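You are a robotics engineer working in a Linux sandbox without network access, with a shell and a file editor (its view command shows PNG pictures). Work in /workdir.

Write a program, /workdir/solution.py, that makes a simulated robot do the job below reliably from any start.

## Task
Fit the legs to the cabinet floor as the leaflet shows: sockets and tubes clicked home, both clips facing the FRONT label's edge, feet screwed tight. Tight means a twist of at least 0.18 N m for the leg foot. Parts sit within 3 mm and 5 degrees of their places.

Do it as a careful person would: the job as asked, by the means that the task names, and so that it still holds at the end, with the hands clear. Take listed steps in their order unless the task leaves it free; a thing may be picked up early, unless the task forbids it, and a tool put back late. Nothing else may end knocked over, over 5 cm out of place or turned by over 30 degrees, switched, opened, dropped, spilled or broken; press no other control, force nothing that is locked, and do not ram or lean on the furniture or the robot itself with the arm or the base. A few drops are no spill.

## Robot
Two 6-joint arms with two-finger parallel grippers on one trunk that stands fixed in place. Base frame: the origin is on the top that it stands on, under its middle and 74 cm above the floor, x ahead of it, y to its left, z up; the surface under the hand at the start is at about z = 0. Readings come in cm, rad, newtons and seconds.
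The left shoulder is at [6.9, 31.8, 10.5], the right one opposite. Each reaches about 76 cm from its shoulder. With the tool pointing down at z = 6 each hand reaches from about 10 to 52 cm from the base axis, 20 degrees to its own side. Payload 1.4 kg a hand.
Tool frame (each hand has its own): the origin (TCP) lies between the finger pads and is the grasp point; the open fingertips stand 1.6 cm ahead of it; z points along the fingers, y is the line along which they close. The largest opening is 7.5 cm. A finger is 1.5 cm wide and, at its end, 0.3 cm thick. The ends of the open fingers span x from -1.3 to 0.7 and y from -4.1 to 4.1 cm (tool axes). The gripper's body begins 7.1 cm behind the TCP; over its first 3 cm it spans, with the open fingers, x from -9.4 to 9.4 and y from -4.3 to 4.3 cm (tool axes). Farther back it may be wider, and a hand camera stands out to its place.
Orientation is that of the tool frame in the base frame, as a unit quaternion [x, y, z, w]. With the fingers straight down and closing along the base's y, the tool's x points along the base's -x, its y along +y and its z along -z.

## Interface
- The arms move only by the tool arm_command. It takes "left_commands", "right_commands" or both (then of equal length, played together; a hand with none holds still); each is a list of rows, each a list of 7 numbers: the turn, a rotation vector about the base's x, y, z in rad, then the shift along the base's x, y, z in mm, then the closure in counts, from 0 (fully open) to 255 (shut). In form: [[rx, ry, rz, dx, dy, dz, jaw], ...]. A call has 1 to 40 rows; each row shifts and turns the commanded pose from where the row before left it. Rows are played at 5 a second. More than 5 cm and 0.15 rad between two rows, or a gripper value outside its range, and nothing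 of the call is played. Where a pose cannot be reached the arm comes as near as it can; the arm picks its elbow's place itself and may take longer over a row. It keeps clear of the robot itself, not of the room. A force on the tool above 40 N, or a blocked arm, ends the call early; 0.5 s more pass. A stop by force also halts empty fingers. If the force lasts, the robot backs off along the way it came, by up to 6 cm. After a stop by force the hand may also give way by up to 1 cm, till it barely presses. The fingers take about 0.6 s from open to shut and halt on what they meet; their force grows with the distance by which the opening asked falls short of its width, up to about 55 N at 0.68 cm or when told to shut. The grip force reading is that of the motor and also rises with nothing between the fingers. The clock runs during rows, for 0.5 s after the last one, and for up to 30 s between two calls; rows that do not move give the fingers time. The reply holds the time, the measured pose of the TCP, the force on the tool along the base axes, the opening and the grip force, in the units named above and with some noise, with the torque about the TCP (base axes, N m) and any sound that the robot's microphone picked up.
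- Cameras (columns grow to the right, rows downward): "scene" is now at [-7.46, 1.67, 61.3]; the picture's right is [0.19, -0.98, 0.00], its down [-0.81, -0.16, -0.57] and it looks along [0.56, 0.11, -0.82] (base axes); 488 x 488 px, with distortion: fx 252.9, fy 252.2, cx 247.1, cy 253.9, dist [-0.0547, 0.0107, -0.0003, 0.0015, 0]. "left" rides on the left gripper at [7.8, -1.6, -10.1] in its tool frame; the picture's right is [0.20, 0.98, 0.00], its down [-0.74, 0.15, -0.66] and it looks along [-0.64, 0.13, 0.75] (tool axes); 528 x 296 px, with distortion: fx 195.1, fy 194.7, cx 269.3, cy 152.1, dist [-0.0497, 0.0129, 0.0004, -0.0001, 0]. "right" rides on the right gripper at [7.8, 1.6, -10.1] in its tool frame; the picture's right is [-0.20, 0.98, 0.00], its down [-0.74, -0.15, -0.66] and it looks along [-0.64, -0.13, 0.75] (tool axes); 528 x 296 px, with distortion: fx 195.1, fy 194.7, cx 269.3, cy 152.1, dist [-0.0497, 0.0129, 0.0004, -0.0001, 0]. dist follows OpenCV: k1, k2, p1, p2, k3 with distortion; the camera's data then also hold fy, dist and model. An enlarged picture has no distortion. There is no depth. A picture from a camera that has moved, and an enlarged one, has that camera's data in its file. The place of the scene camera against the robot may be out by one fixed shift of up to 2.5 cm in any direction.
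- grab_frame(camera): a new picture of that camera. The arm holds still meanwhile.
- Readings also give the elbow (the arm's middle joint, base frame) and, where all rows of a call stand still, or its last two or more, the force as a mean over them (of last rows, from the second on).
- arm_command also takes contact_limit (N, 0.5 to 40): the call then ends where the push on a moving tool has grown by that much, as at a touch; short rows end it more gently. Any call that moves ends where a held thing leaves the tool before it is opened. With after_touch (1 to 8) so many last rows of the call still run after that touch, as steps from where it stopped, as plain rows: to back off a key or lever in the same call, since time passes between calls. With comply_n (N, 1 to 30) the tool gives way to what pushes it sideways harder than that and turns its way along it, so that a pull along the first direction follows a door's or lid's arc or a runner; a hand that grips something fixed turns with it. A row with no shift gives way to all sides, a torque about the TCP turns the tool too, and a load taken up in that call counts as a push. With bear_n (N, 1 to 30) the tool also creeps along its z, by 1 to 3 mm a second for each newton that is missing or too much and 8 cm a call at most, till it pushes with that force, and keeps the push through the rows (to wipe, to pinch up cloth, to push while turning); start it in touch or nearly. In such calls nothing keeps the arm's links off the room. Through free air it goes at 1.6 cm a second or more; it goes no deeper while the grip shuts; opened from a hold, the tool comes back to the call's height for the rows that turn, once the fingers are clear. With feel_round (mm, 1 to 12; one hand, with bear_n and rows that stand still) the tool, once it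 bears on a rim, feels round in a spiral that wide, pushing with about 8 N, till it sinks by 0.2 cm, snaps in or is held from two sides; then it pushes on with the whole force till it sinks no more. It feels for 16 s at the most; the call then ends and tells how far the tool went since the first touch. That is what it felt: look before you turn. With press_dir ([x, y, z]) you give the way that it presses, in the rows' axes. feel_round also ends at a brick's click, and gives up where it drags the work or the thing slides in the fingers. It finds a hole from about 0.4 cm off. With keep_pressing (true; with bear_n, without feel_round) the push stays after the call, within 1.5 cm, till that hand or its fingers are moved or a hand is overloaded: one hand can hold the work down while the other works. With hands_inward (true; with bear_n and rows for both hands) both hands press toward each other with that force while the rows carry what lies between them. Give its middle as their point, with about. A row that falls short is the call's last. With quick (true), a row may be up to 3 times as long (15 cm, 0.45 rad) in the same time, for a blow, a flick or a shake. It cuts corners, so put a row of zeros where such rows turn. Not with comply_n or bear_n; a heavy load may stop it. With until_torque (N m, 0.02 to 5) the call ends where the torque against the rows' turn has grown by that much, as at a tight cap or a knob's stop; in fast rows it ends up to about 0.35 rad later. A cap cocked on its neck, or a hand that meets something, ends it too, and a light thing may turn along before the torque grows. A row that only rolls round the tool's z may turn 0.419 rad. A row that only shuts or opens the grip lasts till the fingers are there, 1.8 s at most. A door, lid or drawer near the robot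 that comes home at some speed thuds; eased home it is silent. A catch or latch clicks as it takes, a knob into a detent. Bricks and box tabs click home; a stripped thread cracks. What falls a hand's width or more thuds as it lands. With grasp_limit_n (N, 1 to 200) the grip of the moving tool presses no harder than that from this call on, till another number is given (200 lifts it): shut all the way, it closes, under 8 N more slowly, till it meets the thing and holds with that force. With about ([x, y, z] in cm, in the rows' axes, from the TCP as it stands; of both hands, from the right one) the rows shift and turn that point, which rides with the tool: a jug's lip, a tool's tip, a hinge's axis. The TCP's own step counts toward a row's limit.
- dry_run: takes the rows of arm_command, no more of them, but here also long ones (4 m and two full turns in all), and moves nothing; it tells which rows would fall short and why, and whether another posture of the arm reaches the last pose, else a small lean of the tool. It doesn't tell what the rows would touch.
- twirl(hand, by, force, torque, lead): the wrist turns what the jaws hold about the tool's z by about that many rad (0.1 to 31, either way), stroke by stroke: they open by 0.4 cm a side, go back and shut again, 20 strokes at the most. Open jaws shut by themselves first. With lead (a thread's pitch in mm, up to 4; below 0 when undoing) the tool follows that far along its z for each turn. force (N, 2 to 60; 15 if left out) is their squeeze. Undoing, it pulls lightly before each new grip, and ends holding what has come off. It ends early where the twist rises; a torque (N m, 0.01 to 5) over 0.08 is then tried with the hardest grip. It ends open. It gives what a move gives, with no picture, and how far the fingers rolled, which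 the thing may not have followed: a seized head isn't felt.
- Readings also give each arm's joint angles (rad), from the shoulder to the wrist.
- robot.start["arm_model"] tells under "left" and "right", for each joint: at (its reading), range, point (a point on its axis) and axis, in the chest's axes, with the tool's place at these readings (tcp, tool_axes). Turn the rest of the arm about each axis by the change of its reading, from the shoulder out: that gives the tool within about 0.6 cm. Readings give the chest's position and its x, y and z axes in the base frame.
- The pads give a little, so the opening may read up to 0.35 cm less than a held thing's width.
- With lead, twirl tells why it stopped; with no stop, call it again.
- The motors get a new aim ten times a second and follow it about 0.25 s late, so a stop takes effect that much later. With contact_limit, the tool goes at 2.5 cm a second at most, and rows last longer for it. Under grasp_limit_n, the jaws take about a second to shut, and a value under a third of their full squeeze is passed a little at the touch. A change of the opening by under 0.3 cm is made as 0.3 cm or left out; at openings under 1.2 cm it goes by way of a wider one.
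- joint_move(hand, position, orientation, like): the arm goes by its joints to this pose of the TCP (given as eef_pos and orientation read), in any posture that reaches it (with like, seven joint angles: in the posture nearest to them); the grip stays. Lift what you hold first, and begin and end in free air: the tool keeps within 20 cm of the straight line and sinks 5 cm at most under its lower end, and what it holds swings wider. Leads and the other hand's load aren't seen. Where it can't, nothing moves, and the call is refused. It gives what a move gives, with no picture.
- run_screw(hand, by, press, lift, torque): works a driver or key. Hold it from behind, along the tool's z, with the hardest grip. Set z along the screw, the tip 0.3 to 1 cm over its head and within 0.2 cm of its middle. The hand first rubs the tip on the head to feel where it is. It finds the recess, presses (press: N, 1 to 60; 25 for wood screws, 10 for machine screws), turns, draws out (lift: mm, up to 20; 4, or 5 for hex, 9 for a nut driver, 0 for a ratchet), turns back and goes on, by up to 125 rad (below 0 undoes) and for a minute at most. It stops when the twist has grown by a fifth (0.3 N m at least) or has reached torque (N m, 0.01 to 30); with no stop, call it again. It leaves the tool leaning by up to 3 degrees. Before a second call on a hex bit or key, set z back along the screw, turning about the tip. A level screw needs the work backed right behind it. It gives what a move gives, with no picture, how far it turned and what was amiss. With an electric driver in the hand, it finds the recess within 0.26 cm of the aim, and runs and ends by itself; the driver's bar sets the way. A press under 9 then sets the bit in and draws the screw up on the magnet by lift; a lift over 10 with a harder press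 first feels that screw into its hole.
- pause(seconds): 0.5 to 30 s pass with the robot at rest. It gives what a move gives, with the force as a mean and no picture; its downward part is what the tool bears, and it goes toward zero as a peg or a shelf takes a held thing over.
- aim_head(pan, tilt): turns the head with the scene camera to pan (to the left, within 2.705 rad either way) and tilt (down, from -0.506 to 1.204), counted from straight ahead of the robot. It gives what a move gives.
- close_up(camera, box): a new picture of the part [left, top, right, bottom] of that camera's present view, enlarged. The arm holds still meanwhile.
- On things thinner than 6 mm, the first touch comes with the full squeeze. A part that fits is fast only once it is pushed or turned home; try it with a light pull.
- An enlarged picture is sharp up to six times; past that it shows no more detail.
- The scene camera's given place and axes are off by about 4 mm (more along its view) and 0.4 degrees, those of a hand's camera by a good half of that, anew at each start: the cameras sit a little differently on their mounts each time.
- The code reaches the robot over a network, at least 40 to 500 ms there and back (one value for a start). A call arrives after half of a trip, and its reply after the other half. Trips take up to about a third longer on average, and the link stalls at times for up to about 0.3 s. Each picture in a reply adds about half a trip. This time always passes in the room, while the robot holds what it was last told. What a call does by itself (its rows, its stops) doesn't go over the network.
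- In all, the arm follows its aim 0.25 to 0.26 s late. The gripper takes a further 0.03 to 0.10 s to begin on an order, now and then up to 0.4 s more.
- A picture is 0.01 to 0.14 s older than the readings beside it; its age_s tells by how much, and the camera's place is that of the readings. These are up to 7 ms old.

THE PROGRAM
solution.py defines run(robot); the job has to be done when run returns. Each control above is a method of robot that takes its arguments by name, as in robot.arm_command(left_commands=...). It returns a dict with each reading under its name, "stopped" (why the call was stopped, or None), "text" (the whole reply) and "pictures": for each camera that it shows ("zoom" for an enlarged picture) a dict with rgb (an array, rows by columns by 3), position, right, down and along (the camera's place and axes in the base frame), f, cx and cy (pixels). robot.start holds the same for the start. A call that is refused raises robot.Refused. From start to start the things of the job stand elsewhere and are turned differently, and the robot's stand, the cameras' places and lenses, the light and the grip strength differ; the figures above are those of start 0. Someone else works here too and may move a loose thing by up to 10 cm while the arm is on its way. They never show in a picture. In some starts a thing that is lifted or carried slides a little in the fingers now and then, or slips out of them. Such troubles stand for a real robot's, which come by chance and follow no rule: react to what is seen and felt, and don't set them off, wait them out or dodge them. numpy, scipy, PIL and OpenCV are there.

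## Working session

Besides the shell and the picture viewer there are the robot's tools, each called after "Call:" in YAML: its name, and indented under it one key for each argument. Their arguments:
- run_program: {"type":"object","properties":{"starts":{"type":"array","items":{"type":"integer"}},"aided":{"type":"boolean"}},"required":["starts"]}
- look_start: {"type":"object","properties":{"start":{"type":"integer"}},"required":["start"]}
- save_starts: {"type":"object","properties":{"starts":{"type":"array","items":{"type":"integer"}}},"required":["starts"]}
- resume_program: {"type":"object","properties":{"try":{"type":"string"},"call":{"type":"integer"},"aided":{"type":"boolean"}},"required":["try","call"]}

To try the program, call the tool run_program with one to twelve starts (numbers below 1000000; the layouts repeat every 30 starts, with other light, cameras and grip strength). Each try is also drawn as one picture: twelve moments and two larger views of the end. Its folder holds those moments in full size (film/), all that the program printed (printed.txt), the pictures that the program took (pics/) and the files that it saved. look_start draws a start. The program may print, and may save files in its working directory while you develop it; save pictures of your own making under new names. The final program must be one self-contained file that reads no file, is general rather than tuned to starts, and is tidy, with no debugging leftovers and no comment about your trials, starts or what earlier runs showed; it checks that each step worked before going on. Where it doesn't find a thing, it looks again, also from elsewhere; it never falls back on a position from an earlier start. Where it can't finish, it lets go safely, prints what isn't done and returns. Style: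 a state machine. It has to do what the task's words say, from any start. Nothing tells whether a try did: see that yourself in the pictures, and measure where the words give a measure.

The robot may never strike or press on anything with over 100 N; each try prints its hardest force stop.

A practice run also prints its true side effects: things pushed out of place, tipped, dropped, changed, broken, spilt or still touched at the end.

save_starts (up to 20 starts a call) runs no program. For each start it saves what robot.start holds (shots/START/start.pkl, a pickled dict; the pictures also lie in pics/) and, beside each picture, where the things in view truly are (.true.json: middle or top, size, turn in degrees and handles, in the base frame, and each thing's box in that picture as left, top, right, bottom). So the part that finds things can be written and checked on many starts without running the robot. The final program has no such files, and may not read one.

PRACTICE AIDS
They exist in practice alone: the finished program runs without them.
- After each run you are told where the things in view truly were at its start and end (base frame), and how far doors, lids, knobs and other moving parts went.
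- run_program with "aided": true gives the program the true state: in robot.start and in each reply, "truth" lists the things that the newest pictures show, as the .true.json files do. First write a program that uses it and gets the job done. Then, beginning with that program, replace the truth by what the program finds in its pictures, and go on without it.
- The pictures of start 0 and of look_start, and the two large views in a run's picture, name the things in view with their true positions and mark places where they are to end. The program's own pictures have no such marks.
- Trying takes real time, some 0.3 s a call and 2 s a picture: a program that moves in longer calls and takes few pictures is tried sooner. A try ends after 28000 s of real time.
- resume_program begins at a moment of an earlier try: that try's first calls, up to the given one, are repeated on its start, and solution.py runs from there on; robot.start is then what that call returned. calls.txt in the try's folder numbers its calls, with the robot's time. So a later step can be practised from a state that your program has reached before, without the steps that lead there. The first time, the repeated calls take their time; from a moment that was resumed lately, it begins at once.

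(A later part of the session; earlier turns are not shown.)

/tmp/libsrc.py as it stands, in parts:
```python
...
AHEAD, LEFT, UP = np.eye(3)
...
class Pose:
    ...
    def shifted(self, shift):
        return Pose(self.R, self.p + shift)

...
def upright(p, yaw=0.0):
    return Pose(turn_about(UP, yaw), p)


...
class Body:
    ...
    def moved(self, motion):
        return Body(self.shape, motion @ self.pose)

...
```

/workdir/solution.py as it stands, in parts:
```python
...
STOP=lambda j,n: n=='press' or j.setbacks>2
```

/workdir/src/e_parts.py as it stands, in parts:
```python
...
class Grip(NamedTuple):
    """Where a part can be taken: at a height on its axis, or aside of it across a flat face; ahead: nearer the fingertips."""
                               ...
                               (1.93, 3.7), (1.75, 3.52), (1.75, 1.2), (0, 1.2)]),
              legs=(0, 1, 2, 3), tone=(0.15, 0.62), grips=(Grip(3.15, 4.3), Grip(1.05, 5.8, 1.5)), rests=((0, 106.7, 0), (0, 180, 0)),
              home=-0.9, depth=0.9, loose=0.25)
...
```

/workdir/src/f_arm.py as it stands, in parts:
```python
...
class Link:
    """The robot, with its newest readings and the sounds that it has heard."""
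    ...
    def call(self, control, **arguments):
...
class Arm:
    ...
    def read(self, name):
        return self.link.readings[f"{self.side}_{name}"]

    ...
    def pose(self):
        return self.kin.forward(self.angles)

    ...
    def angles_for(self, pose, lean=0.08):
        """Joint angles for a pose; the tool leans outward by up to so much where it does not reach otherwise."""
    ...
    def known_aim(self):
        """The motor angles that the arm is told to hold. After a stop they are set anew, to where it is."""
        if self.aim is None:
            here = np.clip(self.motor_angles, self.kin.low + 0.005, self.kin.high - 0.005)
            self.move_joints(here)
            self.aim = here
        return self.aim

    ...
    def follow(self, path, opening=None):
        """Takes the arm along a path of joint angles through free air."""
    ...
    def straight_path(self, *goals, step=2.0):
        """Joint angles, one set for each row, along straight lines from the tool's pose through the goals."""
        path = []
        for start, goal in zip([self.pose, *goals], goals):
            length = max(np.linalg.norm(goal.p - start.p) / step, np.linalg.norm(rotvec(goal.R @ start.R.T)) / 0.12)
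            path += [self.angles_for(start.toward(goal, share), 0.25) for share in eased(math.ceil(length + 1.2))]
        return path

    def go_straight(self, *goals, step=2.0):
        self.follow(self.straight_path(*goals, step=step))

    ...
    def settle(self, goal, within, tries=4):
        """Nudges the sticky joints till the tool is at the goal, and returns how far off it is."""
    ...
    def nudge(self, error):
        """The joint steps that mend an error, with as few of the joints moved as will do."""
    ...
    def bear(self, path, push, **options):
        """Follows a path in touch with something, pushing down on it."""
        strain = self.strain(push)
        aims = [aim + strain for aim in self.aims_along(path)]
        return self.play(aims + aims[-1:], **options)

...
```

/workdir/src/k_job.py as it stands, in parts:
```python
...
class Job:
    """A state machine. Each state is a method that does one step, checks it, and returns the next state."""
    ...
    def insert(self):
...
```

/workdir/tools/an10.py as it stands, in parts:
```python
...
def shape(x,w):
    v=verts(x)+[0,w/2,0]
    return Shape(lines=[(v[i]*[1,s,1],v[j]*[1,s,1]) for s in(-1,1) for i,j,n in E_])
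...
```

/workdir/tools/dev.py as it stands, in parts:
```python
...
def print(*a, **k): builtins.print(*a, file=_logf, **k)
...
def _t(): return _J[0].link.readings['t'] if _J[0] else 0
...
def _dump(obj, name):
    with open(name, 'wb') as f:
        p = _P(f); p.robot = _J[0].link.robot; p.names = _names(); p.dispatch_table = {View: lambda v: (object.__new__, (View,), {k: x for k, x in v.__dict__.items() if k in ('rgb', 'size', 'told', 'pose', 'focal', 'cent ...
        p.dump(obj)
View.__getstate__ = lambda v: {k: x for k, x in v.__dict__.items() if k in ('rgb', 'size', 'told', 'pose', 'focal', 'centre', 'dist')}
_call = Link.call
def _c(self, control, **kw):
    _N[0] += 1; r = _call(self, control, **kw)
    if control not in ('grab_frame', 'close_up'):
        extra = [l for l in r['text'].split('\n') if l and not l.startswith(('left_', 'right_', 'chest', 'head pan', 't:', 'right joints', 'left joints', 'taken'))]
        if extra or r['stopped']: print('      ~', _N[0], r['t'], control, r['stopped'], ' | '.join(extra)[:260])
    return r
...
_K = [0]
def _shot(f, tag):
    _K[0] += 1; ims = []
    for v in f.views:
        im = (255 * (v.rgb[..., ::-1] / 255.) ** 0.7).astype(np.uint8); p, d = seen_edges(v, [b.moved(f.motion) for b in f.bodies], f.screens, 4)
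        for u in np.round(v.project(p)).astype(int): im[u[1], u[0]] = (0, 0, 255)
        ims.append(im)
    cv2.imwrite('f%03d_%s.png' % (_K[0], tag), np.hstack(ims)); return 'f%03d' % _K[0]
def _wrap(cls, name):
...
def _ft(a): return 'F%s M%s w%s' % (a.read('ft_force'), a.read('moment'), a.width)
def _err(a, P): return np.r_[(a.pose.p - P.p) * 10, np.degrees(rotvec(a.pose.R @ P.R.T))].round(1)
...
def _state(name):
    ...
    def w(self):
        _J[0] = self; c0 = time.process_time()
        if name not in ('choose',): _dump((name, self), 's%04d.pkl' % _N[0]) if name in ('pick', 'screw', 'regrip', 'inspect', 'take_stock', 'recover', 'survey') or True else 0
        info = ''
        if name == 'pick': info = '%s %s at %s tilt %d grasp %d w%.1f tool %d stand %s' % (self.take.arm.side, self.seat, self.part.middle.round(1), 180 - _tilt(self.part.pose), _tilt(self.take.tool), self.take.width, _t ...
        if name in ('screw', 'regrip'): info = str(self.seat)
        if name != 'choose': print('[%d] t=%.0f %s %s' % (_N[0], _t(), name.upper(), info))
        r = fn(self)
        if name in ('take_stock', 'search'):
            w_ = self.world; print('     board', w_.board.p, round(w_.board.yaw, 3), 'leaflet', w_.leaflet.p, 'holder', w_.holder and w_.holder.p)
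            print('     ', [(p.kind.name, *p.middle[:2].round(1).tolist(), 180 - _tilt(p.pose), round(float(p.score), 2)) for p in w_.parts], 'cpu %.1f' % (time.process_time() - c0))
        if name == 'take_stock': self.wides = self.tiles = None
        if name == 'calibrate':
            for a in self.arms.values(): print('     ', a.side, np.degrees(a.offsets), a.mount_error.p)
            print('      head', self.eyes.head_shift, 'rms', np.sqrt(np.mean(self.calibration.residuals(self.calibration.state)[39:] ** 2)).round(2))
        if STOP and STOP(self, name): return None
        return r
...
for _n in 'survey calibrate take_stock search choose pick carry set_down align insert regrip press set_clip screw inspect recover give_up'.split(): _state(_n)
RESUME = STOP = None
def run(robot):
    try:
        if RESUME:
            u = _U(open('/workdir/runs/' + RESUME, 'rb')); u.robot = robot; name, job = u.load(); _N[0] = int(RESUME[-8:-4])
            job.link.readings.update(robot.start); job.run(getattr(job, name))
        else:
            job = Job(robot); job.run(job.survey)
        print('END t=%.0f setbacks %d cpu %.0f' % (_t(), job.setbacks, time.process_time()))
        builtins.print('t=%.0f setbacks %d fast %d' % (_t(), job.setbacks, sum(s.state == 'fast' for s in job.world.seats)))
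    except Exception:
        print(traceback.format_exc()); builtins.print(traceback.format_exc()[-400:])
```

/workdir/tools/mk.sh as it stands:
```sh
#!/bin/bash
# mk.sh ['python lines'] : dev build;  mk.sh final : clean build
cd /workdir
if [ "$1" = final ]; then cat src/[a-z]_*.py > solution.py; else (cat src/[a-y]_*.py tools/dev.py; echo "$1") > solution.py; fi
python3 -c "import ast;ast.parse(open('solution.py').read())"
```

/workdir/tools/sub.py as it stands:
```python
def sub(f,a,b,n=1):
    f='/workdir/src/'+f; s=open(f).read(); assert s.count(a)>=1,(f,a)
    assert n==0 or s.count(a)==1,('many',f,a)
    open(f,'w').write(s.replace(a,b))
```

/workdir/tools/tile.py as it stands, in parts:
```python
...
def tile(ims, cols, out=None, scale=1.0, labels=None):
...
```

```bash
cd /workdir; cat runs/020*/log.txt
```

```text
[3] t=0 SURVEY 
     add m0.94 n378 [-4.   8.8 -2.1  0.7 -0.   0.4] (1) f001
     add m0.95 n573 [ 1.2  3.9 -0.3  0.3 -0.1 -0. ] (1) f002
[32] t=31 CALIBRATE 
     add m0.95 n295 [-0.6 -2.8  0.4  0.   0.1 -0. ] (1) f003
     add m0.95 n344 [ 2.1  2.  -1.4  0.1 -0.3  0.1] (1) f004
     add m0.95 n344 [ 0.7  3.1 -0.2  0.  -0.2  0.1] (1) f005
     add m0.95 n312 [ 0.7  2.9  0.4  0.  -0.2  0.2] (1) f006
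     add m0.90 n269 [ 7.7  0.9 -3.7 -0.7 -1.1 -0.8] (1) f007
     add m0.95 n268 [-0.9 -0.3  0.3  0.3 -0.4 -0.2] (1) f008
     add m0.93 n287 [-0.1  1.9  1.8 -0.2  0.5 -0.5] (1) f009
     add m0.92 n204 [ 0.6 -4.5 -0.3  0.1  0.6  0.1] (1) f010
     add m0.91 n204 [ 0.5  0.6  0.2 -0.1 -0.3 -0.1] (1) f011
     add m0.96 n205 [ 1.1 -0.2  0.5 -0.  -0.1  0. ] (1) f012
     add m0.61 n273 [ 5.3 -0.1  1.  -3.3  0.9 -0.6] (1) f013
     add m0.79 n213 [-6.8  2.4  3.3 -0.4 -2.  -2.4] (1) f014
     add m0.90 n280 [-2.3  0.5 -0.9 -0.1  0.  -0.2] (1) f015
     add m0.87 n277 [3.3 0.1 1.6 0.1 0.7 0.2] (1) f016
     add m0.90 n242 [ 1.3  2.4  0.3  0.  -0.2  0.1] (1) f017
     add m0.83 n248 [-0.7  1.3 -2.2  0.4 -0.  -0.2] (1) f018
      left [-0.27 -0.34  0.65  1.62 -0.07 -0.02] [0.07 0.15 0.02]
      right [-0.27 -0.25  0.4   3.12  0.07  0.76] [-0.01 -0.11 -0.26]
      head [-0.15  1.53  0.39] rms 0.63
[61] t=93 TAKE_STOCK 
     board [ 31.04 -19.     2.  ] -0.007 leaflet [ 48.63 -20.45   0.  ] holder [ 33.33 -58.36   2.2 ]
      [('clip', 53.1, 19.4, 0, 0.82), ('clip', 41.9, 10.1, 0, 0.81), ('tube', 22.9, -46.9, 0, 0.81), ('tube', 31.2, -45.5, 0, 0.8), ('tube', 50.5, -45.4, 0, 0.79), ('tube', 38.3, -47.1, 0, 0.77), ('socket', 15.3, 12.0, 0, 0.72), ('socket', 19.5, 23.3, 0, 0.7), ('socket', 30.0, 21.8, 0, 0.69), ('foot', 7.6, -43.8, 0, 0.69), ('foot', 56.0, -56.6, 0, 0.64), ('socket', 26.8, 9.1, 0, 0.64), ('foot', 37.3, -73.3, 0, 0.64), ('foot', 16.9, -63.8, 0, 0.63)] cpu 16.9
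[61] t=93 PICK left the back left socket at [30.  21.8  1.8] tilt 0 grasp 20 w4.3 tool 20 stand None
     part m0.65 n379 [-2.8  1.5 -4.5 -0.5 -0.1 -0. ] (1) f019
     settle [-0.6  0.1 -1.6  0.3  0.2 -0.4]
Setback: the left hand closed to 5.56 cm, not to 4.3 cm
[66] t=124 RECOVER 
[68] t=128 SURVEY 
[94] t=156 TAKE_STOCK 
     board [ 30.97 -19.02   2.  ] -0.007 leaflet [ 48.63 -20.46  -0.  ] holder [ 33.31 -58.38   2.2 ]
      [('clip', 53.1, 19.4, 0, 0.82), ('tube', 22.9, -46.9, 0, 0.82), ('tube', 31.2, -45.5, 0, 0.81), ('tube', 38.3, -47.1, 0, 0.78), ('tube', 50.6, -45.4, 0, 0.77), ('socket', 15.3, 12.0, 0, 0.73), ('socket', 19.5, 23.3, 0, 0.7), ('socket', 30.0, 21.9, 0, 0.7), ('foot', 7.6, -43.8, 0, 0.69), ('foot', 16.9, -63.8, 0, 0.65), ('socket', 26.8, 9.1, 0, 0.64), ('foot', 37.2, -73.3, 0, 0.63), ('clip', 41.8, 9.9, 0, 0.63), ('foot', 56.0, -56.6, 0, 0.63)] cpu 16.3
[94] t=156 PICK left the back left socket at [30.  21.9  1.8] tilt 0 grasp 20 w4.3 tool 20 stand None
     part m0.65 n380 [-3.1  0.6 -4.3 -0.5 -0.1 -0. ] (1) f020
     settle [-1.6  1.  -0.6  0.1  0.5 -0.1]
Setback: the left hand closed to 5.56 cm, not to 4.3 cm
[100] t=185 RECOVER 
[102] t=189 SURVEY 
[125] t=212 TAKE_STOCK 
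     board [ 30.96 -19.02   2.  ] -0.007 leaflet [ 48.64 -20.46  -0.  ] holder [ 33.36 -58.39   2.2 ]
      [('clip', 41.9, 10.1, 0, 0.83), ('clip', 53.1, 19.4, 0, 0.82), ('tube', 31.2, -45.5, 0, 0.82), ('tube', 22.9, -46.9, 0, 0.82), ('tube', 50.5, -45.4, 0, 0.78), ('tube', 38.2, -47.1, 0, 0.77), ('socket', 15.4, 12.0, 0, 0.74), ('socket', 19.5, 23.3, 0, 0.7), ('socket', 30.0, 22.0, 0, 0.69), ('foot', 7.6, -43.8, 0, 0.69), ('foot', 16.8, -63.8, 0, 0.64), ('socket', 26.8, 9.0, 0, 0.64), ('foot', 56.0, -56.6, 0, 0.64), ('foot', 37.2, -73.3, 0, 0.62)] cpu 15.3
[125] t=212 PICK left the back left socket at [30.  22.   1.8] tilt 0 grasp 20 w4.3 tool 20 stand None
     part m0.66 n379 [-2.5  0.5 -4.2 -0.8 -0.2 -0. ] (1) f021
     settle [-0.8  0.3 -0.5  0.2  0.3 -0.3]
Setback: the left hand closed to 5.56 cm, not to 4.3 cm
[131] t=240 RECOVER 
END t=244 setbacks 3 cpu 59
```

```bash
cd /workdir; cat tools/tile.py; python3 -c "
import cv2,numpy as np
ims=[cv2.imread(f'runs/020_start1/{n}') for n in ('f019_part.png','f013_add.png','f014_add.png')]
print([i.shape for i in ims])
a=cv2.resize(ims[0],None,fx=2,fy=2)
b=np.vstack(ims[1:])
h=max(a.shape[0],b.shape[0])
cv2.imwrite('view/a.png',np.hstack([np.pad(x,((0,h-x.shape[0]),(0,0),(0,0))) for x in (a,b)]))"
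```

```text
import sys, cv2, numpy as np
def tile(ims, cols, out=None, scale=1.0, labels=None):
    ims=[cv2.imread(i) if isinstance(i,str) else i for i in ims]
    if scale!=1: ims=[cv2.resize(i,None,fx=scale,fy=scale,interpolation=cv2.INTER_CUBIC if scale>1 else cv2.INTER_AREA) for i in ims]
    h=max(i.shape[0] for i in ims); w=max(i.shape[1] for i in ims)
    rows=(len(ims)+cols-1)//cols
    o=np.zeros((rows*h,cols*w,3),np.uint8)
    for k,i in enumerate(ims):
        r,c=divmod(k,cols)
        if i.ndim==2: i=cv2.cvtColor(i,cv2.COLOR_GRAY2BGR)
        o[r*h:r*h+i.shape[0],c*w:c*w+i.shape[1]]=i
        if labels: cv2.putText(o,str(labels[k]),(c*w+4,r*h+16),0,0.55,(0,255,255),2)
    if out: cv2.imwrite(out,o)
    return o
if __name__=='__main__':
    tile(sys.argv[4:],int(sys.argv[2]),sys.argv[1],float(sys.argv[3]),[s.split('/')[-1][:-4] for s in sys.argv[4:]])
[(296, 528, 3), (296, 528, 3), (296, 528, 3)]
```

View /workdir/view/a.png

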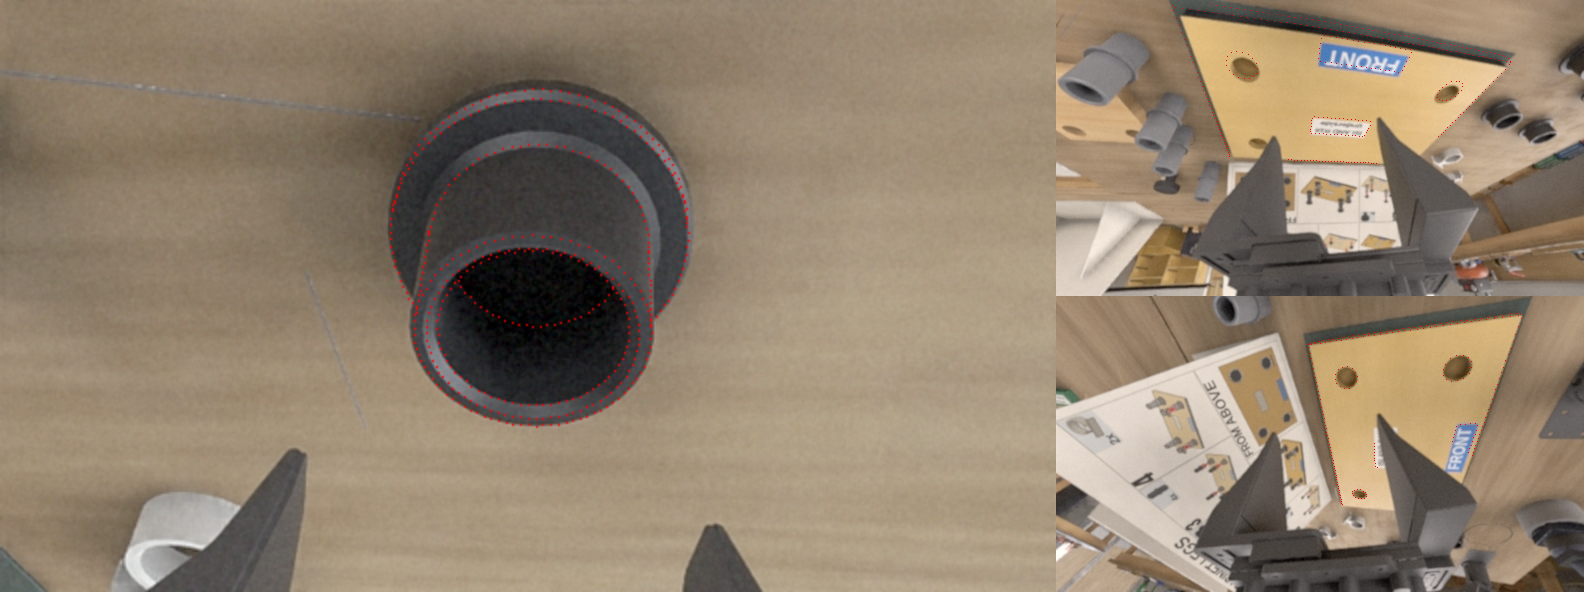

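```bash
cd /workdir; python3 - <<'E'
import sys; sys.path.insert(0,'tools')
from sub import sub
sub('e_parts.py','Grip(3.15, 4.3)','Grip(3.6, 4.3)')
s=open('tools/dev.py').read()
s=s.replace("job.run(getattr(job, name))","job.run(getattr(job, AS or name))").replace("RESUME = STOP = None","RESUME = STOP = AS = None")
open('tools/dev.py','w').write(s)
E
tools/mk.sh "RESUME='020_start1/s0061.pkl';AS='choose';STOP=lambda j,n: j.setbacks>1"
```

```text
(no output)
```

Call:
resume_program:
  try: "020_start1"
  call: 61

```text
start 1: the program ran to its end; ended at 265 s after 105 calls; force stops 0; side effects: cab socket3 is still touched; picture: runs/021_start1/film.png
truly, at the start (base frame, cm): cabinet floor middle [32.0, -19.0, 1.1], turned -90.0 degrees; toe kick clip middle [42.4, 10.3, 0.9], turned 61.0 degrees; toe kick clip middle [53.5, 19.7, 0.9], turned -142.0 degrees; leg socket middle [15.9, 11.9, 1.9], turned 129.0 degrees; leg tube middle [24.1, -47.1, 4.4], turned -77.0 degrees; leg foot middle [18.2, -64.0, 2.3], turned 167.0 degrees; leg socket middle [19.9, 23.3, 1.9], turned -104.0 degrees; leg tube middle [32.4, -45.6, 4.4], turned -110.0 degrees; leg foot middle [38.6, -73.5, 2.3], turned 11.0 degrees; leg socket middle [27.1, 9.1, 1.9], turned -85.0 degrees; leg tube middle [39.5, -47.2, 4.4], turned -90.0 degrees; leg foot middle [57.5, -56.6, 2.3], turned -163.0 degrees; leg socket middle [30.2, 21.9, 1.9], turned -117.0 degrees; leg tube middle [51.8, -45.4, 4.4], turned -80.0 degrees; leg foot middle [8.7, -44.2, 2.3], turned -53.0 degrees; foot holder middle [34.5, -58.5, 1.1], turned -90.0 degrees
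truly, at the end (base frame, cm): cabinet floor middle [32.0, -19.0, 1.1], turned -90.0 degrees; toe kick clip middle [42.4, 10.3, 0.9], turned 61.0 degrees; toe kick clip middle [53.5, 19.7, 0.9], turned -142.0 degrees; leg socket middle [40.0, -33.5, 3.0], turned 39.0 degrees; leg tube middle [24.1, -47.1, 4.4], turned -77.0 degrees; leg foot middle [18.2, -64.0, 2.3], turned 167.0 degrees; leg socket middle [24.5, -4.5, 3.0], turned -133.0 degrees; leg tube middle [32.4, -45.6, 4.4], turned -110.0 degrees; leg socket middle [24.0, -33.4, 6.8], turned 171.0 degrees; leg tube middle [39.5, -47.2, 4.4], turned -90.0 degrees; leg foot middle [57.5, -56.6, 2.3], turned -163.0 degrees; leg socket middle [40.0, -4.5, 3.0], turned -102.0 degrees; leg tube middle [51.8, -45.4, 4.4], turned -80.0 degrees; leg foot middle [8.7, -44.2, 2.3], turned -53.0 degrees; foot holder middle [34.5, -58.5, 1.1], turned -90.0 degrees; leg leaflet middle [58.9, -19.9, 13.3], turned -88.0 degrees
t=264 setbacks 2 fast 3
```

```bash
cd /workdir; cat runs/021*/log.txt
```

```text
[61] t=93 PICK left the back left socket at [30.  21.8  1.8] tilt 0 grasp 20 w4.3 tool 20 stand None
     part m0.64 n380 [-3.6  1.3 -4.4 -0.5  0.  -0. ] (1) f001
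     settle [ 0.1  0.6 -1.4  0.1  0.4 -0.5]
     grip F[0.2, -0.6, 5.8] M[0.13, 0.1, 0.08] w4.1
[67] t=108 CARRY 
[68] t=111 ALIGN 
     held m0.77 n418 [ 0.8  0.4 -5.6 -0.5  0.5  0.2] (1) f002
     site m0.98 n166 [-0.6  0.2  0.8  0.3 -0.  -0.3] (1) f003
     settle [ 0.2 -0.3 -0.4 -0.1 -0.   0.2]
     held m0.76 n403 [ 0.   0.  -0.   0.1  0.  -0. ] (1) f004
     site m0.98 n129 [-0.5  0.2  1.5  0.4 -0.1 -0. ] (1) f005
[76] t=117 INSERT 
     bear (3.0,) [-0.8 -0.2 -0.7  0.1  0.3  0.2] F[-0.4, 0.4, 5.7] M[0.05, 0.1, -0.02] w4.08
[77] t=120 PRESS 
      ~ 78 121.9 arm_command None heard: snap
     exert (20,) [-2.4  0.2 -3.7  0.3  0.8  0.1] F[1.5, -1.4, 20.0] M[-0.22, 0.02, -0.01] w4.08
     exert (0.0,) [ 1.1  0.6  1.  -0.1  0.1  0.3] F[-1.7, 1.4, -0.6] M[-0.11, 0.01, 0.09] w4.1
[81] t=127 PICK left the front left socket at [19.5 23.3  1.8] tilt 0 grasp 0 w4.3 tool 0 stand None
     part m0.76 n386 [-4.8  2.6 -1.2  0.3  0.7 -0. ] (1) f006
     settle [-0.3 -0.4 -0.9 -0.2 -0.2 -0.1]
     grip F[-0.4, -1.8, -0.7] M[0.06, -0.11, 0.02] w4.18
[87] t=139 CARRY 
[88] t=142 ALIGN 
     held m0.72 n429 [ 0.7  0.5 -1.5 -0.3  0.3  0. ] (1) f007
     site m0.83 n337 [-1.8  1.2  2.8  0.2  0.3 -0.3] (1) f008
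     settle [0.4 0.1 0.6 0.1 0.1 0.2]
     held m0.72 n425 [ 0. -0. -0.  0. -0. -0.] (1) f009
     site m0.82 n308 [-1.9  0.2  2.5  0.1  0.2 -0.3] (1) f010
[96] t=147 INSERT 
     bear (3.0,) [-0.4 -0.7 -1.1  0.4  0.3  0.1] F[5.3, -5.1, 8.8] M[0.02, 0.0, -0.03] w4.18
[97] t=151 PRESS 
     exert (20,) [ 0.2  0.6 -2.   0.6 -0.1  0.1] F[1.8, -1.7, 21.4] M[0.09, 0.08, 0.0] w4.18
     exert (28,) [ 0.   2.3 -4.3  0.9  0.1  0.2] F[0.7, -0.8, 26.1] M[0.12, 0.11, -0.02] w4.18
      ~ 100 155.2 arm_command None heard: snap
     exert (35,) [-0.   3.1 -9.8  1.5  0.4  0.1] F[0.7, -0.4, 30.9] M[0.04, 0.19, 0.04] w4.18
     exert (0.0,) [ 1.   0.7 -0.4  0.3  0.   0.2] F[1.0, -0.9, 0.0] M[-0.01, 0.07, 0.02] w4.18
[103] t=160 PICK right the back right socket at [15.3 12.   1.8] tilt 0 grasp 10 w4.3 tool 10 stand None
     part m0.68 n383 [-5.1  4.1  2.3  0.6  0.1 -0. ] (1) f011
     settle [ 0.1  0.5  2.8  0.5 -0.1 -0.1]
     grip F[-1.6, -8.0, 0.7] M[0.05, -0.04, 0.02] w4.11
[111] t=181 CARRY 
[112] t=185 ALIGN 
     held m0.66 n436 [ 2.1 -0.1  1.8  0.1  0.7 -0. ] (1) f012
     site m0.98 n115 [-0.1 -2.   1.  -0.1 -0.1 -0.1] (1) f013
     settle [ 1.1  0.7 -3.   0.2  0.5  0. ]
     held m0.65 n435 [ 0.  -0.  -0.  -0.   0.1  0. ] (1) f014
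     site m0.98 n106 [ 0.4 -1.2  1.4 -0.1 -0.1 -0.1] (1) f015
[122] t=193 INSERT 
     bear (3.0,) [-0.4  0.9 -1.4 -0.1  0.2  0.1] F[4.5, -1.1, 3.2] M[0.09, 0.12, 0.02] w4.11
[123] t=197 PRESS 
     exert (20,) [-1.8 -0.1 -3.  -0.   0.5 -0.1] F[-1.8, -0.1, 16.6] M[0.1, 0.21, -0.02] w4.11
      ~ 125 199.9 arm_command None heard: snap
     exert (28,) [-2.8 -0.3 -5.2  0.   0.9 -0.2] F[-1.1, -0.4, 24.2] M[0.12, 0.32, 0.0] w4.11
     exert (0.0,) [-0.1  0.3 -1.3  0.1  0.2  0.1] F[-1.6, 1.0, 0.3] M[-0.01, 0.01, 0.03] w4.11
[128] t=205 PICK right the front right socket at [26.8  9.1  1.8] tilt 0 grasp 10 w4.3 tool 10 stand None
     part m0.69 n386 [-6.8  4.8  1.9  0.4  0.  -0. ] (1) f016
     settle [-0.2 -1.8 -2.4 -0.3  0.1 -0.1]
     grip F[4.1, 7.2, 2.2] M[-0.06, 0.07, 0.02] w4.17
[135] t=219 CARRY 
[136] t=223 ALIGN 
     held m0.66 n423 [-1.1  0.  -4.  -0.2 -0.1  0.3] (2) f017
     site m0.83 n382 [-1.2 -4.3 -0.3 -0.2  0.3 -0.2] (1) f018
     settle [-0.2 -0.  -0.6  0.   0.7  0.2]
     held m0.67 n418 [-0.   0.  -0.   0.   0.1 -0. ] (1) f019
     site m0.83 n348 [-1.6 -3.9 -0.1 -0.3  0.3 -0.2] (1) f020
[143] t=227 INSERT 
     bear (3.0,) [-2.7  1.5  6.4  0.1  0.4  0.2] F[2.0, -2.1, 12.8] M[0.1, 0.35, 0.01] w4.17
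     bear (5.0,) [-2.8  0.4  6.8  0.1 -0.4  0.3] F[3.3, 0.0, 12.5] M[0.06, 0.31, -0.02] w4.17
     bear (7.0,) [-2.7 -0.3  6.4  0.3 -0.2  0.2] F[2.5, 0.3, 12.5] M[-0.02, 0.39, -0.01] w4.17
Setback: the front right socket did not go in
[146] t=238 RECOVER 
[150] t=242 CARRY 
[151] t=245 ALIGN 
     held m0.66 n413 [-0.2  0.1 -0.1  0.5  1.7 -0.1] (1) f021
     site m0.80 n321 [-0.5 -2.2 -0.6 -0.2  0.3  0.1] (1) f022
     settle [ 0.2 -0.1 -0.7 -0.1 -0.1 -0. ]
     held m0.66 n413 [ 0.  -0.  -0.1 -0.2 -0.   0. ] (1) f023
     site m0.79 n369 [-0.3 -2.  -0.4 -0.3  0.2  0. ] (1) f024
[159] t=250 INSERT 
     bear (3.0,) [-3.5  1.   6.2  0.   1.   0.2] F[0.0, -2.5, 15.3] M[0.17, 0.44, 0.1] w4.17
     bear (5.0,) [-3.7 -0.3  6.6 -0.1  0.3  0.5] F[1.9, -0.9, 12.3] M[-0.01, 0.38, -0.06] w4.17
     bear (7.0,) [-3.9 -0.5  6.8 -0.   0.   0.4] F[2.1, 0.6, 14.9] M[-0.02, 0.4, 0.0] w4.17
Setback: the front right socket did not go in
[162] t=261 RECOVER 
END t=264 setbacks 2 cpu 8
```

```bash
cd /workdir; cat > tools/show.py <<'E'
"show.py RUN scale cols name... : tile overlay pictures (prefix match) of a run into view/a.png"
import sys,glob
sys.path.insert(0,'/workdir/tools')
from tile import tile
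run=glob.glob('/workdir/runs/'+sys.argv[1]+'*')[0]
fs=[]
for n in sys.argv[4:]:
    fs+=sorted(glob.glob(run+'/'+n+'*.png'))
tile(fs,int(sys.argv[3]),'/workdir/view/a.png',float(sys.argv[2]),[f.split('/')[-1][:-4] for f in fs])
E
python3 tools/show.py 021 1.4 1 f019 f020 f024; ls runs/021*/film
```

```text
00_0s.png
01_17s.png
02_36s.png
03_57s.png
04_82s.png
05_105s.png
06_125s.png
07_151s.png
08_181s.png
09_212s.png
10_242s.png
11_265s.png
```

View /workdir/view/a.png

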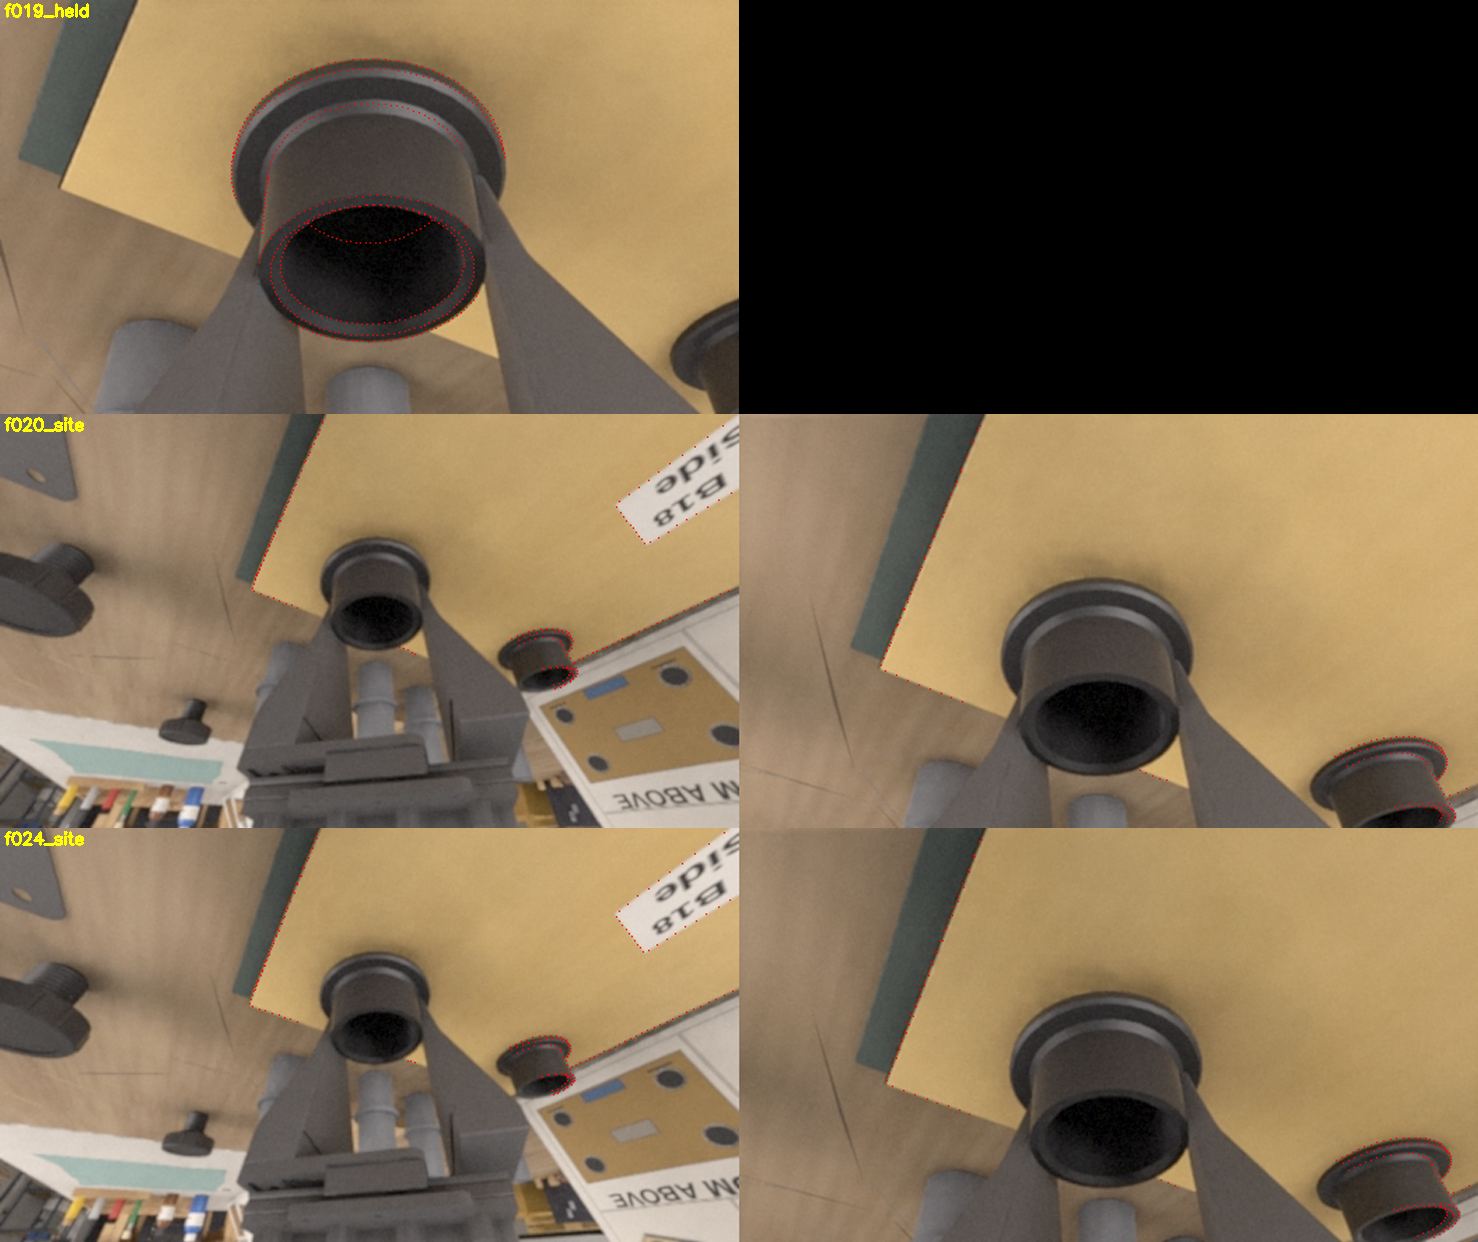

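```bash
cd /workdir; python3 - <<'E'
s=open('tools/dev.py').read()
s=s.replace("""    cv2.imwrite('f%03d_%s.png' % (_K[0], tag), np.hstack(ims)); return""","""    if SAVE: _dump((f.views, [b.moved(f.motion) for b in f.bodies], f.screens), 'f%03d_%s.pkl' % (_K[0], tag))
    cv2.imwrite('f%03d_%s.png' % (_K[0], tag), np.hstack(ims)); return""")
s=s.replace("RESUME = STOP = AS = None","RESUME = STOP = AS = SAVE = None")
s=s.replace("""    _N[0] += 1; r = _call(self, control, **kw)
""","""    _N[0] += 1; r = _call(self, control, **kw)
    if r.get('truth') and control in ('grab_frame', 'close_up'): _T[:] = r['truth']
""")
s=s.replace("_call = Link.call","""_T = []; _B = [None]
def _truth(job):
    for t in _T:
        if 'cabinet' in t['name']: _B[0] = upright([*t['centre'][:2], 2], math.radians(t['yaw'] + 90))
    if not _B[0] or not job.hold: return ''
    part = job.arm.pose @ job.hold; c = part(job.part.shape.middle)
    ts = [t for t in _T if job.part.kind.name in t['name']]
    if not ts: return ''
    t = min(ts, key=lambda t: np.linalg.norm(t['centre'] - c)); home = (_B[0] @ job.seat.home)(job.part.shape.middle)
    return 'true off %s thought %s yaw %s' % ((10 * (t['centre'] - home)).round(0), (10 * (c - (job.goal @ job.hold)(job.part.shape.middle))).round(1), t['yaw'])
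_call = Link.call""")
s=s.replace("""        if name in ('screw', 'regrip'): info""","""        if name == 'insert': info = _truth(self)
        if name in ('screw', 'regrip'): info""")
open('tools/dev.py','w').write(s)
E
tools/mk.sh "RESUME='021_start1/s0128.pkl';SAVE=1;STOP=lambda j,n: j.setbacks>0"; cat shots/1/pics/*scene*.true.json 2>/dev/null | head -c 600; ls shots/1 shots/1/pics
```

```text
{"time_s": 0.0, "things": [{"name": "cabinet floor", "centre": [32.0, -19.0, 1.1], "size": [40.0, 26.0, 1.8], "yaw": -90.0, "tilt": 0, "foot_top_z": [0.2, 2.0], "box": [174, 174, 348, 293]}, {"name": "toe kick clip", "centre": [42.4, 10.3, 0.9], "size": [5.2, 5.9, 1.8], "yaw": 61.0, "tilt": 0, "foot_top_z": [0.0, 1.8], "box": [133, 216, 156, 239]}, {"name": "toe kick clip", "centre": [53.5, 19.7, 0.9], "size": [5.2, 5.9, 1.8], "yaw": -142.0, "tilt": 0, "foot_top_z": [0.0, 1.8], "box": [90, 198, 116, 220]}, {"name": "leg socket", "centre": [15.9, 11.9, 1.9], "size": [5.8, 5.8, 3.7], "yaw": 129.shots/1:
pics
start.pkl

shots/1/pics:
000_left.json
000_left.png
000_left.true.json
000_right.json
000_right.png
000_right.true.json
000_scene.json
000_scene.png
000_scene.true.json
```

Call:
resume_program:
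  try: "021_start1"
  call: 128
  aided: true

```text
start 1: the program ran to its end; ended at 245 s after 24 calls; force stops 0; side effects: cab socket3 is still touched; picture: runs/022_start1/film.png
truly, at the start (base frame, cm): cabinet floor middle [32.0, -19.0, 1.1], turned -90.0 degrees; toe kick clip middle [42.4, 10.3, 0.9], turned 61.0 degrees; toe kick clip middle [53.5, 19.7, 0.9], turned -142.0 degrees; leg socket middle [15.9, 11.9, 1.9], turned 129.0 degrees; leg tube middle [24.1, -47.1, 4.4], turned -77.0 degrees; leg foot middle [18.2, -64.0, 2.3], turned 167.0 degrees; leg socket middle [19.9, 23.3, 1.9], turned -104.0 degrees; leg tube middle [32.4, -45.6, 4.4], turned -110.0 degrees; leg foot middle [38.6, -73.5, 2.3], turned 11.0 degrees; leg socket middle [27.1, 9.1, 1.9], turned -85.0 degrees; leg tube middle [39.5, -47.2, 4.4], turned -90.0 degrees; leg foot middle [57.5, -56.6, 2.3], turned -163.0 degrees; leg socket middle [30.2, 21.9, 1.9], turned -117.0 degrees; leg tube middle [51.8, -45.4, 4.4], turned -80.0 degrees; leg foot middle [8.7, -44.2, 2.3], turned -53.0 degrees; foot holder middle [34.5, -58.5, 1.1], turned -90.0 degrees
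truly, at the end (base frame, cm): cabinet floor middle [32.0, -19.0, 1.1], turned -90.0 degrees; toe kick clip middle [42.4, 10.3, 0.9], turned 61.0 degrees; toe kick clip middle [53.5, 19.7, 0.9], turned -142.0 degrees; leg socket middle [40.0, -33.5, 3.0], turned 39.0 degrees; leg tube middle [24.1, -47.1, 4.4], turned -77.0 degrees; leg foot middle [18.2, -64.0, 2.3], turned 167.0 degrees; leg socket middle [24.5, -4.5, 3.0], turned -133.0 degrees; leg tube middle [32.4, -45.6, 4.4], turned -110.0 degrees; leg socket middle [24.0, -33.5, 6.8], turned 170.0 degrees; leg tube middle [39.5, -47.2, 4.4], turned -90.0 degrees; leg socket middle [40.0, -4.5, 3.0], turned -102.0 degrees; leg tube middle [51.8, -45.4, 4.4], turned -80.0 degrees; leg foot middle [8.7, -44.2, 2.3], turned -53.0 degrees; foot holder middle [34.5, -58.5, 1.1], turned -90.0 degrees; leg leaflet middle [58.9, -19.9, 13.3], turned -88.0 degrees
t=244 setbacks 1 fast 3
```

```bash
cd /workdir; cat runs/022*/log.txt; head -3 runs/021*/calls.txt;  tail -3 runs/021*/calls.txt
```

```text
[128] t=205 PICK right the front right socket at [26.8  9.1  1.8] tilt 0 grasp 10 w4.3 tool 10 stand None
     part m0.69 n386 [-7.1  4.7  2.1  0.4  0.1 -0. ] (1) f001
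     settle [ 0.8 -0.5 -1.3 -0.1  0.1  0.1]
     grip F[-1.3, -2.9, -3.5] M[0.04, -0.05, -0.05] w4.17
[134] t=217 CARRY 
[135] t=222 ALIGN 
     held m0.66 n426 [-0.5  0.  -2.7 -0.2 -0.1  0. ] (1) f002
     site m0.83 n376 [-1.4 -4.1 -0.2 -0.2  0.3 -0.3] (1) f003
     settle [ 0.4 -0.1  0.1  0.1 -0.1 -0. ]
     held m0.68 n424 [-0.   0.   0.   0.1  0.1 -0. ] (1) f004
     site m0.83 n352 [-1.5 -3.  -0.3 -0.1  0.2 -0.3] (1) f005
[145] t=230 INSERT true off [ 0. -1. 15.] thought [ 0.5 -1.1 15.2] yaw 170.0
     bear (3.0,) [-3.3  0.8  6.2  0.2  0.9  0.2] F[-0.2, -0.5, 14.6] M[-0.01, 0.42, 0.07] w4.17
     bear (5.0,) [-4.4 -0.4  6.5 -0.1  0.3  0.3] F[2.7, 1.9, 12.5] M[-0.02, 0.32, -0.06] w4.17
     bear (7.0,) [-4.1 -0.5  6.5 -0.1 -0.1  0.3] F[2.2, 0.7, 15.1] M[-0.02, 0.4, -0.02] w4.17
Setback: the front right socket did not go in
[148] t=240 RECOVER 
END t=244 setbacks 1 cpu 2
1 0.2 s grab_frame
2 0.8 s grab_frame
3 1.4 s grab_frame
164 263.8 s aim_head
165 264.3 s grab_frame
166 264.9 s close_up
```

```bash
cd /workdir; cat > /tmp/x.py <<'E'
def test(self):
    arm=self.arm; G=self.goal
    def rep(tag,P): print(tag,_err(arm,P),'lag',(1000*(arm.aim-arm.motor_angles)).round(0),'q',(1000*(arm.angles-arm.angles_for(P))).round(0),_ft(arm))
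    print(1000*arm.drag, arm.angles, 1000*(arm.angles_for(G)-arm.angles_for(G.shifted(UP))))
    rep('start',G.shifted(UP*1.5))
    for rnd in range(2):
        # in free air, 3 cm higher
        T=G.shifted(UP*4.5); arm.go_straight(T.shifted(UP*1.4),T,step=1.0); rep('up',T); arm.settle(T,.08,3); rep('settled',T)
        T=G.shifted(UP*3.15); arm.bear(arm.straight_path(T,step=.7),3.0*rnd); rep('bear',T)
    T=G.shifted(UP*1.5); arm.go_straight(T,step=1.0); rep('down',T); arm.settle(T,.08,3); rep('settled',T)
    for h in (1.2,.9,.6,.3,.15):
        T=G.shifted(UP*h); arm.follow([arm.angles+arm.nudge(arm.angles_for(T)-arm.angles)]); rep(h,T)
Job.test=test
RESUME='022_start1/s0145.pkl';AS='test'
E
sed -i 's/u.robot = robot; name, job = u.load();/u.robot = robot; name, job = u.load(); _J[0] = job;/' tools/dev.py; tools/mk.sh "$(cat /tmp/x.py)"
```

```text
(no output)
```

Call:
resume_program:
  try: "022_start1"
  call: 145

```text
start 1: the program ran to its end; ended at 261 s after 19 calls; force stops 0; side effects: cab socket3 is still touched; picture: runs/023_start1/film.png
truly, at the start (base frame, cm): cabinet floor middle [32.0, -19.0, 1.1], turned -90.0 degrees; toe kick clip middle [42.4, 10.3, 0.9], turned 61.0 degrees; toe kick clip middle [53.5, 19.7, 0.9], turned -142.0 degrees; leg socket middle [15.9, 11.9, 1.9], turned 129.0 degrees; leg tube middle [24.1, -47.1, 4.4], turned -77.0 degrees; leg foot middle [18.2, -64.0, 2.3], turned 167.0 degrees; leg socket middle [19.9, 23.3, 1.9], turned -104.0 degrees; leg tube middle [32.4, -45.6, 4.4], turned -110.0 degrees; leg foot middle [38.6, -73.5, 2.3], turned 11.0 degrees; leg socket middle [27.1, 9.1, 1.9], turned -85.0 degrees; leg tube middle [39.5, -47.2, 4.4], turned -90.0 degrees; leg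 foot middle [57.5, -56.6, 2.3], turned -163.0 degrees; leg socket middle [30.2, 21.9, 1.9], turned -117.0 degrees; leg tube middle [51.8, -45.4, 4.4], turned -80.0 degrees; leg foot middle [8.7, -44.2, 2.3], turned -53.0 degrees; foot holder middle [34.5, -58.5, 1.1], turned -90.0 degrees
truly, at the end (base frame, cm): cabinet floor middle [32.0, -19.0, 1.1], turned -90.0 degrees; leg socket middle [40.0, -33.5, 3.0], turned 39.0 degrees; leg tube middle [24.1, -47.1, 4.4], turned -77.0 degrees; leg foot middle [18.2, -64.0, 2.3], turned 167.0 degrees; leg socket middle [24.5, -4.5, 3.0], turned -133.0 degrees; leg tube middle [32.4, -45.6, 4.4], turned -110.0 degrees; leg foot middle [38.6, -73.5, 2.3], turned 11.0 degrees; leg socket middle [24.5, -33.5, 3.2], turned 170.0 degrees; leg tube middle [39.5, -47.2, 4.4], turned -90.0 degrees; leg foot middle [57.5, -56.6, 2.3], turned -163.0 degrees; leg socket middle [40.0, -4.5, 3.0], turned -102.0 degrees; leg tube middle [51.8, -45.4, 4.4], turned -80.0 degrees; leg foot middle [8.7, -44.2, 2.3], turned -53.0 degrees; foot holder middle [34.5, -58.5, 1.1], turned -90.0 degrees; leg leaflet middle [58.9, -19.9, 13.3], turned -88.0 degrees
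t=261 setbacks 0 fast 3
```

```bash
cd /workdir; cat runs/023*/log.txt; tail -3 runs/022*/calls.txt
```

```text
[[ -6.5  -18.9  -20.21 -12.66  -9.38 -14.76]
 [  6.33  18.9   14.37  16.33  11.83  17.17]] [-0.26 -0.34  2.35  0.98  0.09  0.53] [  0.    10.96  33.75 -44.71   0.     0.  ]
start [ 0.5 -1.1  0.2 -0.   0.1 -0. ] lag [ -5. -18.  14. -11.  -7.   0.] q [-4.  5. -4.  0.  0. -4.] F[2.9, 0.2, 0.9] M[-0.03, 0.01, -0.01] w4.17
up [ 0.2  0.7 -1.9  0.2  0.5 -0.2] lag [  3.   8.  13. -11. -10.  11.] q [ 3. 10.  1. -1.  0.  6.] F[0.0, -1.0, 2.9] M[-0.01, 0.09, 0.03] w4.17
     settle [ 0.1 -0.5  0.6 -0.1 -0.3 -0.3]
settled [ 0.1 -0.5  0.6 -0.1 -0.3 -0.3] lag [ -3. -14.  13. -13.  -9.  15.] q [-3. -6.  1. -1.  0.  3.] F[3.8, -0.5, 1.7] M[-0.04, 0.08, 0.09] w4.17
     bear (0.0,) [ 0.3  0.5 -0.6  0.   0.1  0.2] F[-0.2, -0.4, 2.3] M[-0.06, 0.05, -0.08] w4.17
bear [ 0.3  0.5 -0.6  0.   0.1  0.2] lag [  3.  13.  13. -10.  -9. -14.] q [ 3.  3.  1. -2. -1. -1.] F[-0.2, -0.4, 2.3] M[-0.06, 0.05, -0.08] w4.17
up [-0.6 -0.8 -2.8  0.1  0.9 -0.2] lag [ -3.   1.  12. -11.  -1.   2.] q [-3. 14.  2. -1.  2.  1.] F[-0.9, 1.7, 2.2] M[0.0, 0.04, 0.02] w4.17
     settle [-0.5  0.8 -0.2  0.1  0.   0.1]
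settled [-0.5  0.8 -0.2  0.1  0.   0.1] lag [  2. -14.  12.  15.  -8.   2.] q [ 3. -2.  2.  1. -1.  1.] F[2.9, -0.7, 2.0] M[-0.06, -0.06, 0.01] w4.17
     bear (3.0,) [-2.4 -0.  -4.   0.3  1.1 -0.1] F[0.3, -0.3, 2.0] M[0.08, 0.02, 0.02] w4.17
bear [-2.4 -0.  -4.   0.3  1.1 -0.1] lag [ -3.   8.  15. -12.   3.  -8.] q [-3. 14.  8. -1.  0. -1.] F[0.3, -0.3, 2.0] M[0.08, 0.02, 0.02] w4.17
down [ 0.1  0.7  1.3  0.  -0.1  0.1] lag [  3. -15.  18. -17.   0.   8.] q [ 3. -2. -4.  5. -1.  1.] F[3.1, -1.7, 1.5] M[0.03, 0.07, 0.01] w4.17
     settle [-0.9  0.3 -1.7  0.2  0.9  0.1]
settled [-0.9  0.3 -1.7  0.2  0.9  0.1] lag [ -7.   5. -18. -14.  -1. -14.] q [ 1. 14. -2.  3.  0. -1.] F[-3.9, 1.8, -2.6] M[0.01, 0.04, -0.07] w4.17
1.2 [-0.3  0.3  0.6  0.  -0.   0.1] lag [ -7. -14.  15. -15.   0. -14.] q [ 1. -3. -0.  2. -1. -1.] F[3.2, 0.8, 1.2] M[0.03, 0.05, -0.07] w4.17
0.9 [-1.1  0.7 -0.6  0.1  0.4  0.2] lag [ -9.  10.  14. -17.  -1. -14.] q [ 3.  3.  0.  4.  0. -1.] F[0.1, 1.2, 3.3] M[0.04, 0.05, -0.07] w4.17
0.6 [-0.4  0.2 -0.3  0.1  0.4  0.1] lag [ -7.   5.  16. -17.  -1. -14.] q [ 1.  5. -2.  3.  0. -1.] F[0.7, 0.8, 2.0] M[0.06, 0.06, -0.05] w4.17
0.3 [ 0.7  0.2  0.5 -0.  -0.   0.2] lag [ -9.   5.  17. -14.  -1. -14.] q [ 3.  2. -3.  0.  0. -1.] F[0.2, 0.6, 2.6] M[0.04, 0.04, -0.08] w4.17
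0.15 [ 0.2 -0.4  0.2 -0.1  0.2  0.2] lag [ -7.   0.  20. -17.  -3. -12.] q [ 1.  5. -4.  2.  2. -3.] F[1.0, 1.2, 1.8] M[0.03, 0.02, -0.06] w4.17
END t=261 setbacks 0 cpu 1
150 244.1 s aim_head
151 244.5 s grab_frame
152 245.1 s close_up
```

```bash
cd /workdir; cat > /tmp/x.py <<'E'
def test(self):
    arm=self.arm; G=self.goal
    def rep(tag,P): print(tag,_t(),_err(arm,P),'lag',arm.aim is not None and (1000*(arm.aim-arm.motor_angles)).round(0),_ft(arm))
    for off in ([.45,0,0],[-.25,.35,0]):
        G=self.goal.shifted(off)
        T=G.shifted(UP*1.5); arm.go_straight(T,step=1.0); arm.settle(T,.08,3); rep('settled',T)
        for h in (1.2,.9,.6,.6):
            T=G.shifted(UP*h); arm.follow([arm.angles+arm.nudge(arm.angles_for(T)-arm.angles)]); rep(h,T)
        r=self.link.call('arm_command',right_commands=[[0,0,0,0,0,0,255]]*2,bear_n=8,feel_round=5,press_dir=[0,0,-1]); arm.aim=None
        rep('felt',self.goal)
        arm.known_aim(); rep('aim',self.goal)
        arm.go_straight(arm.pose.shifted(UP*1.5))
Job.test=test
RESUME='022_start1/s0145.pkl';AS='test'
E
tools/mk.sh "$(cat /tmp/x.py)"
```

```text
(no output)
```

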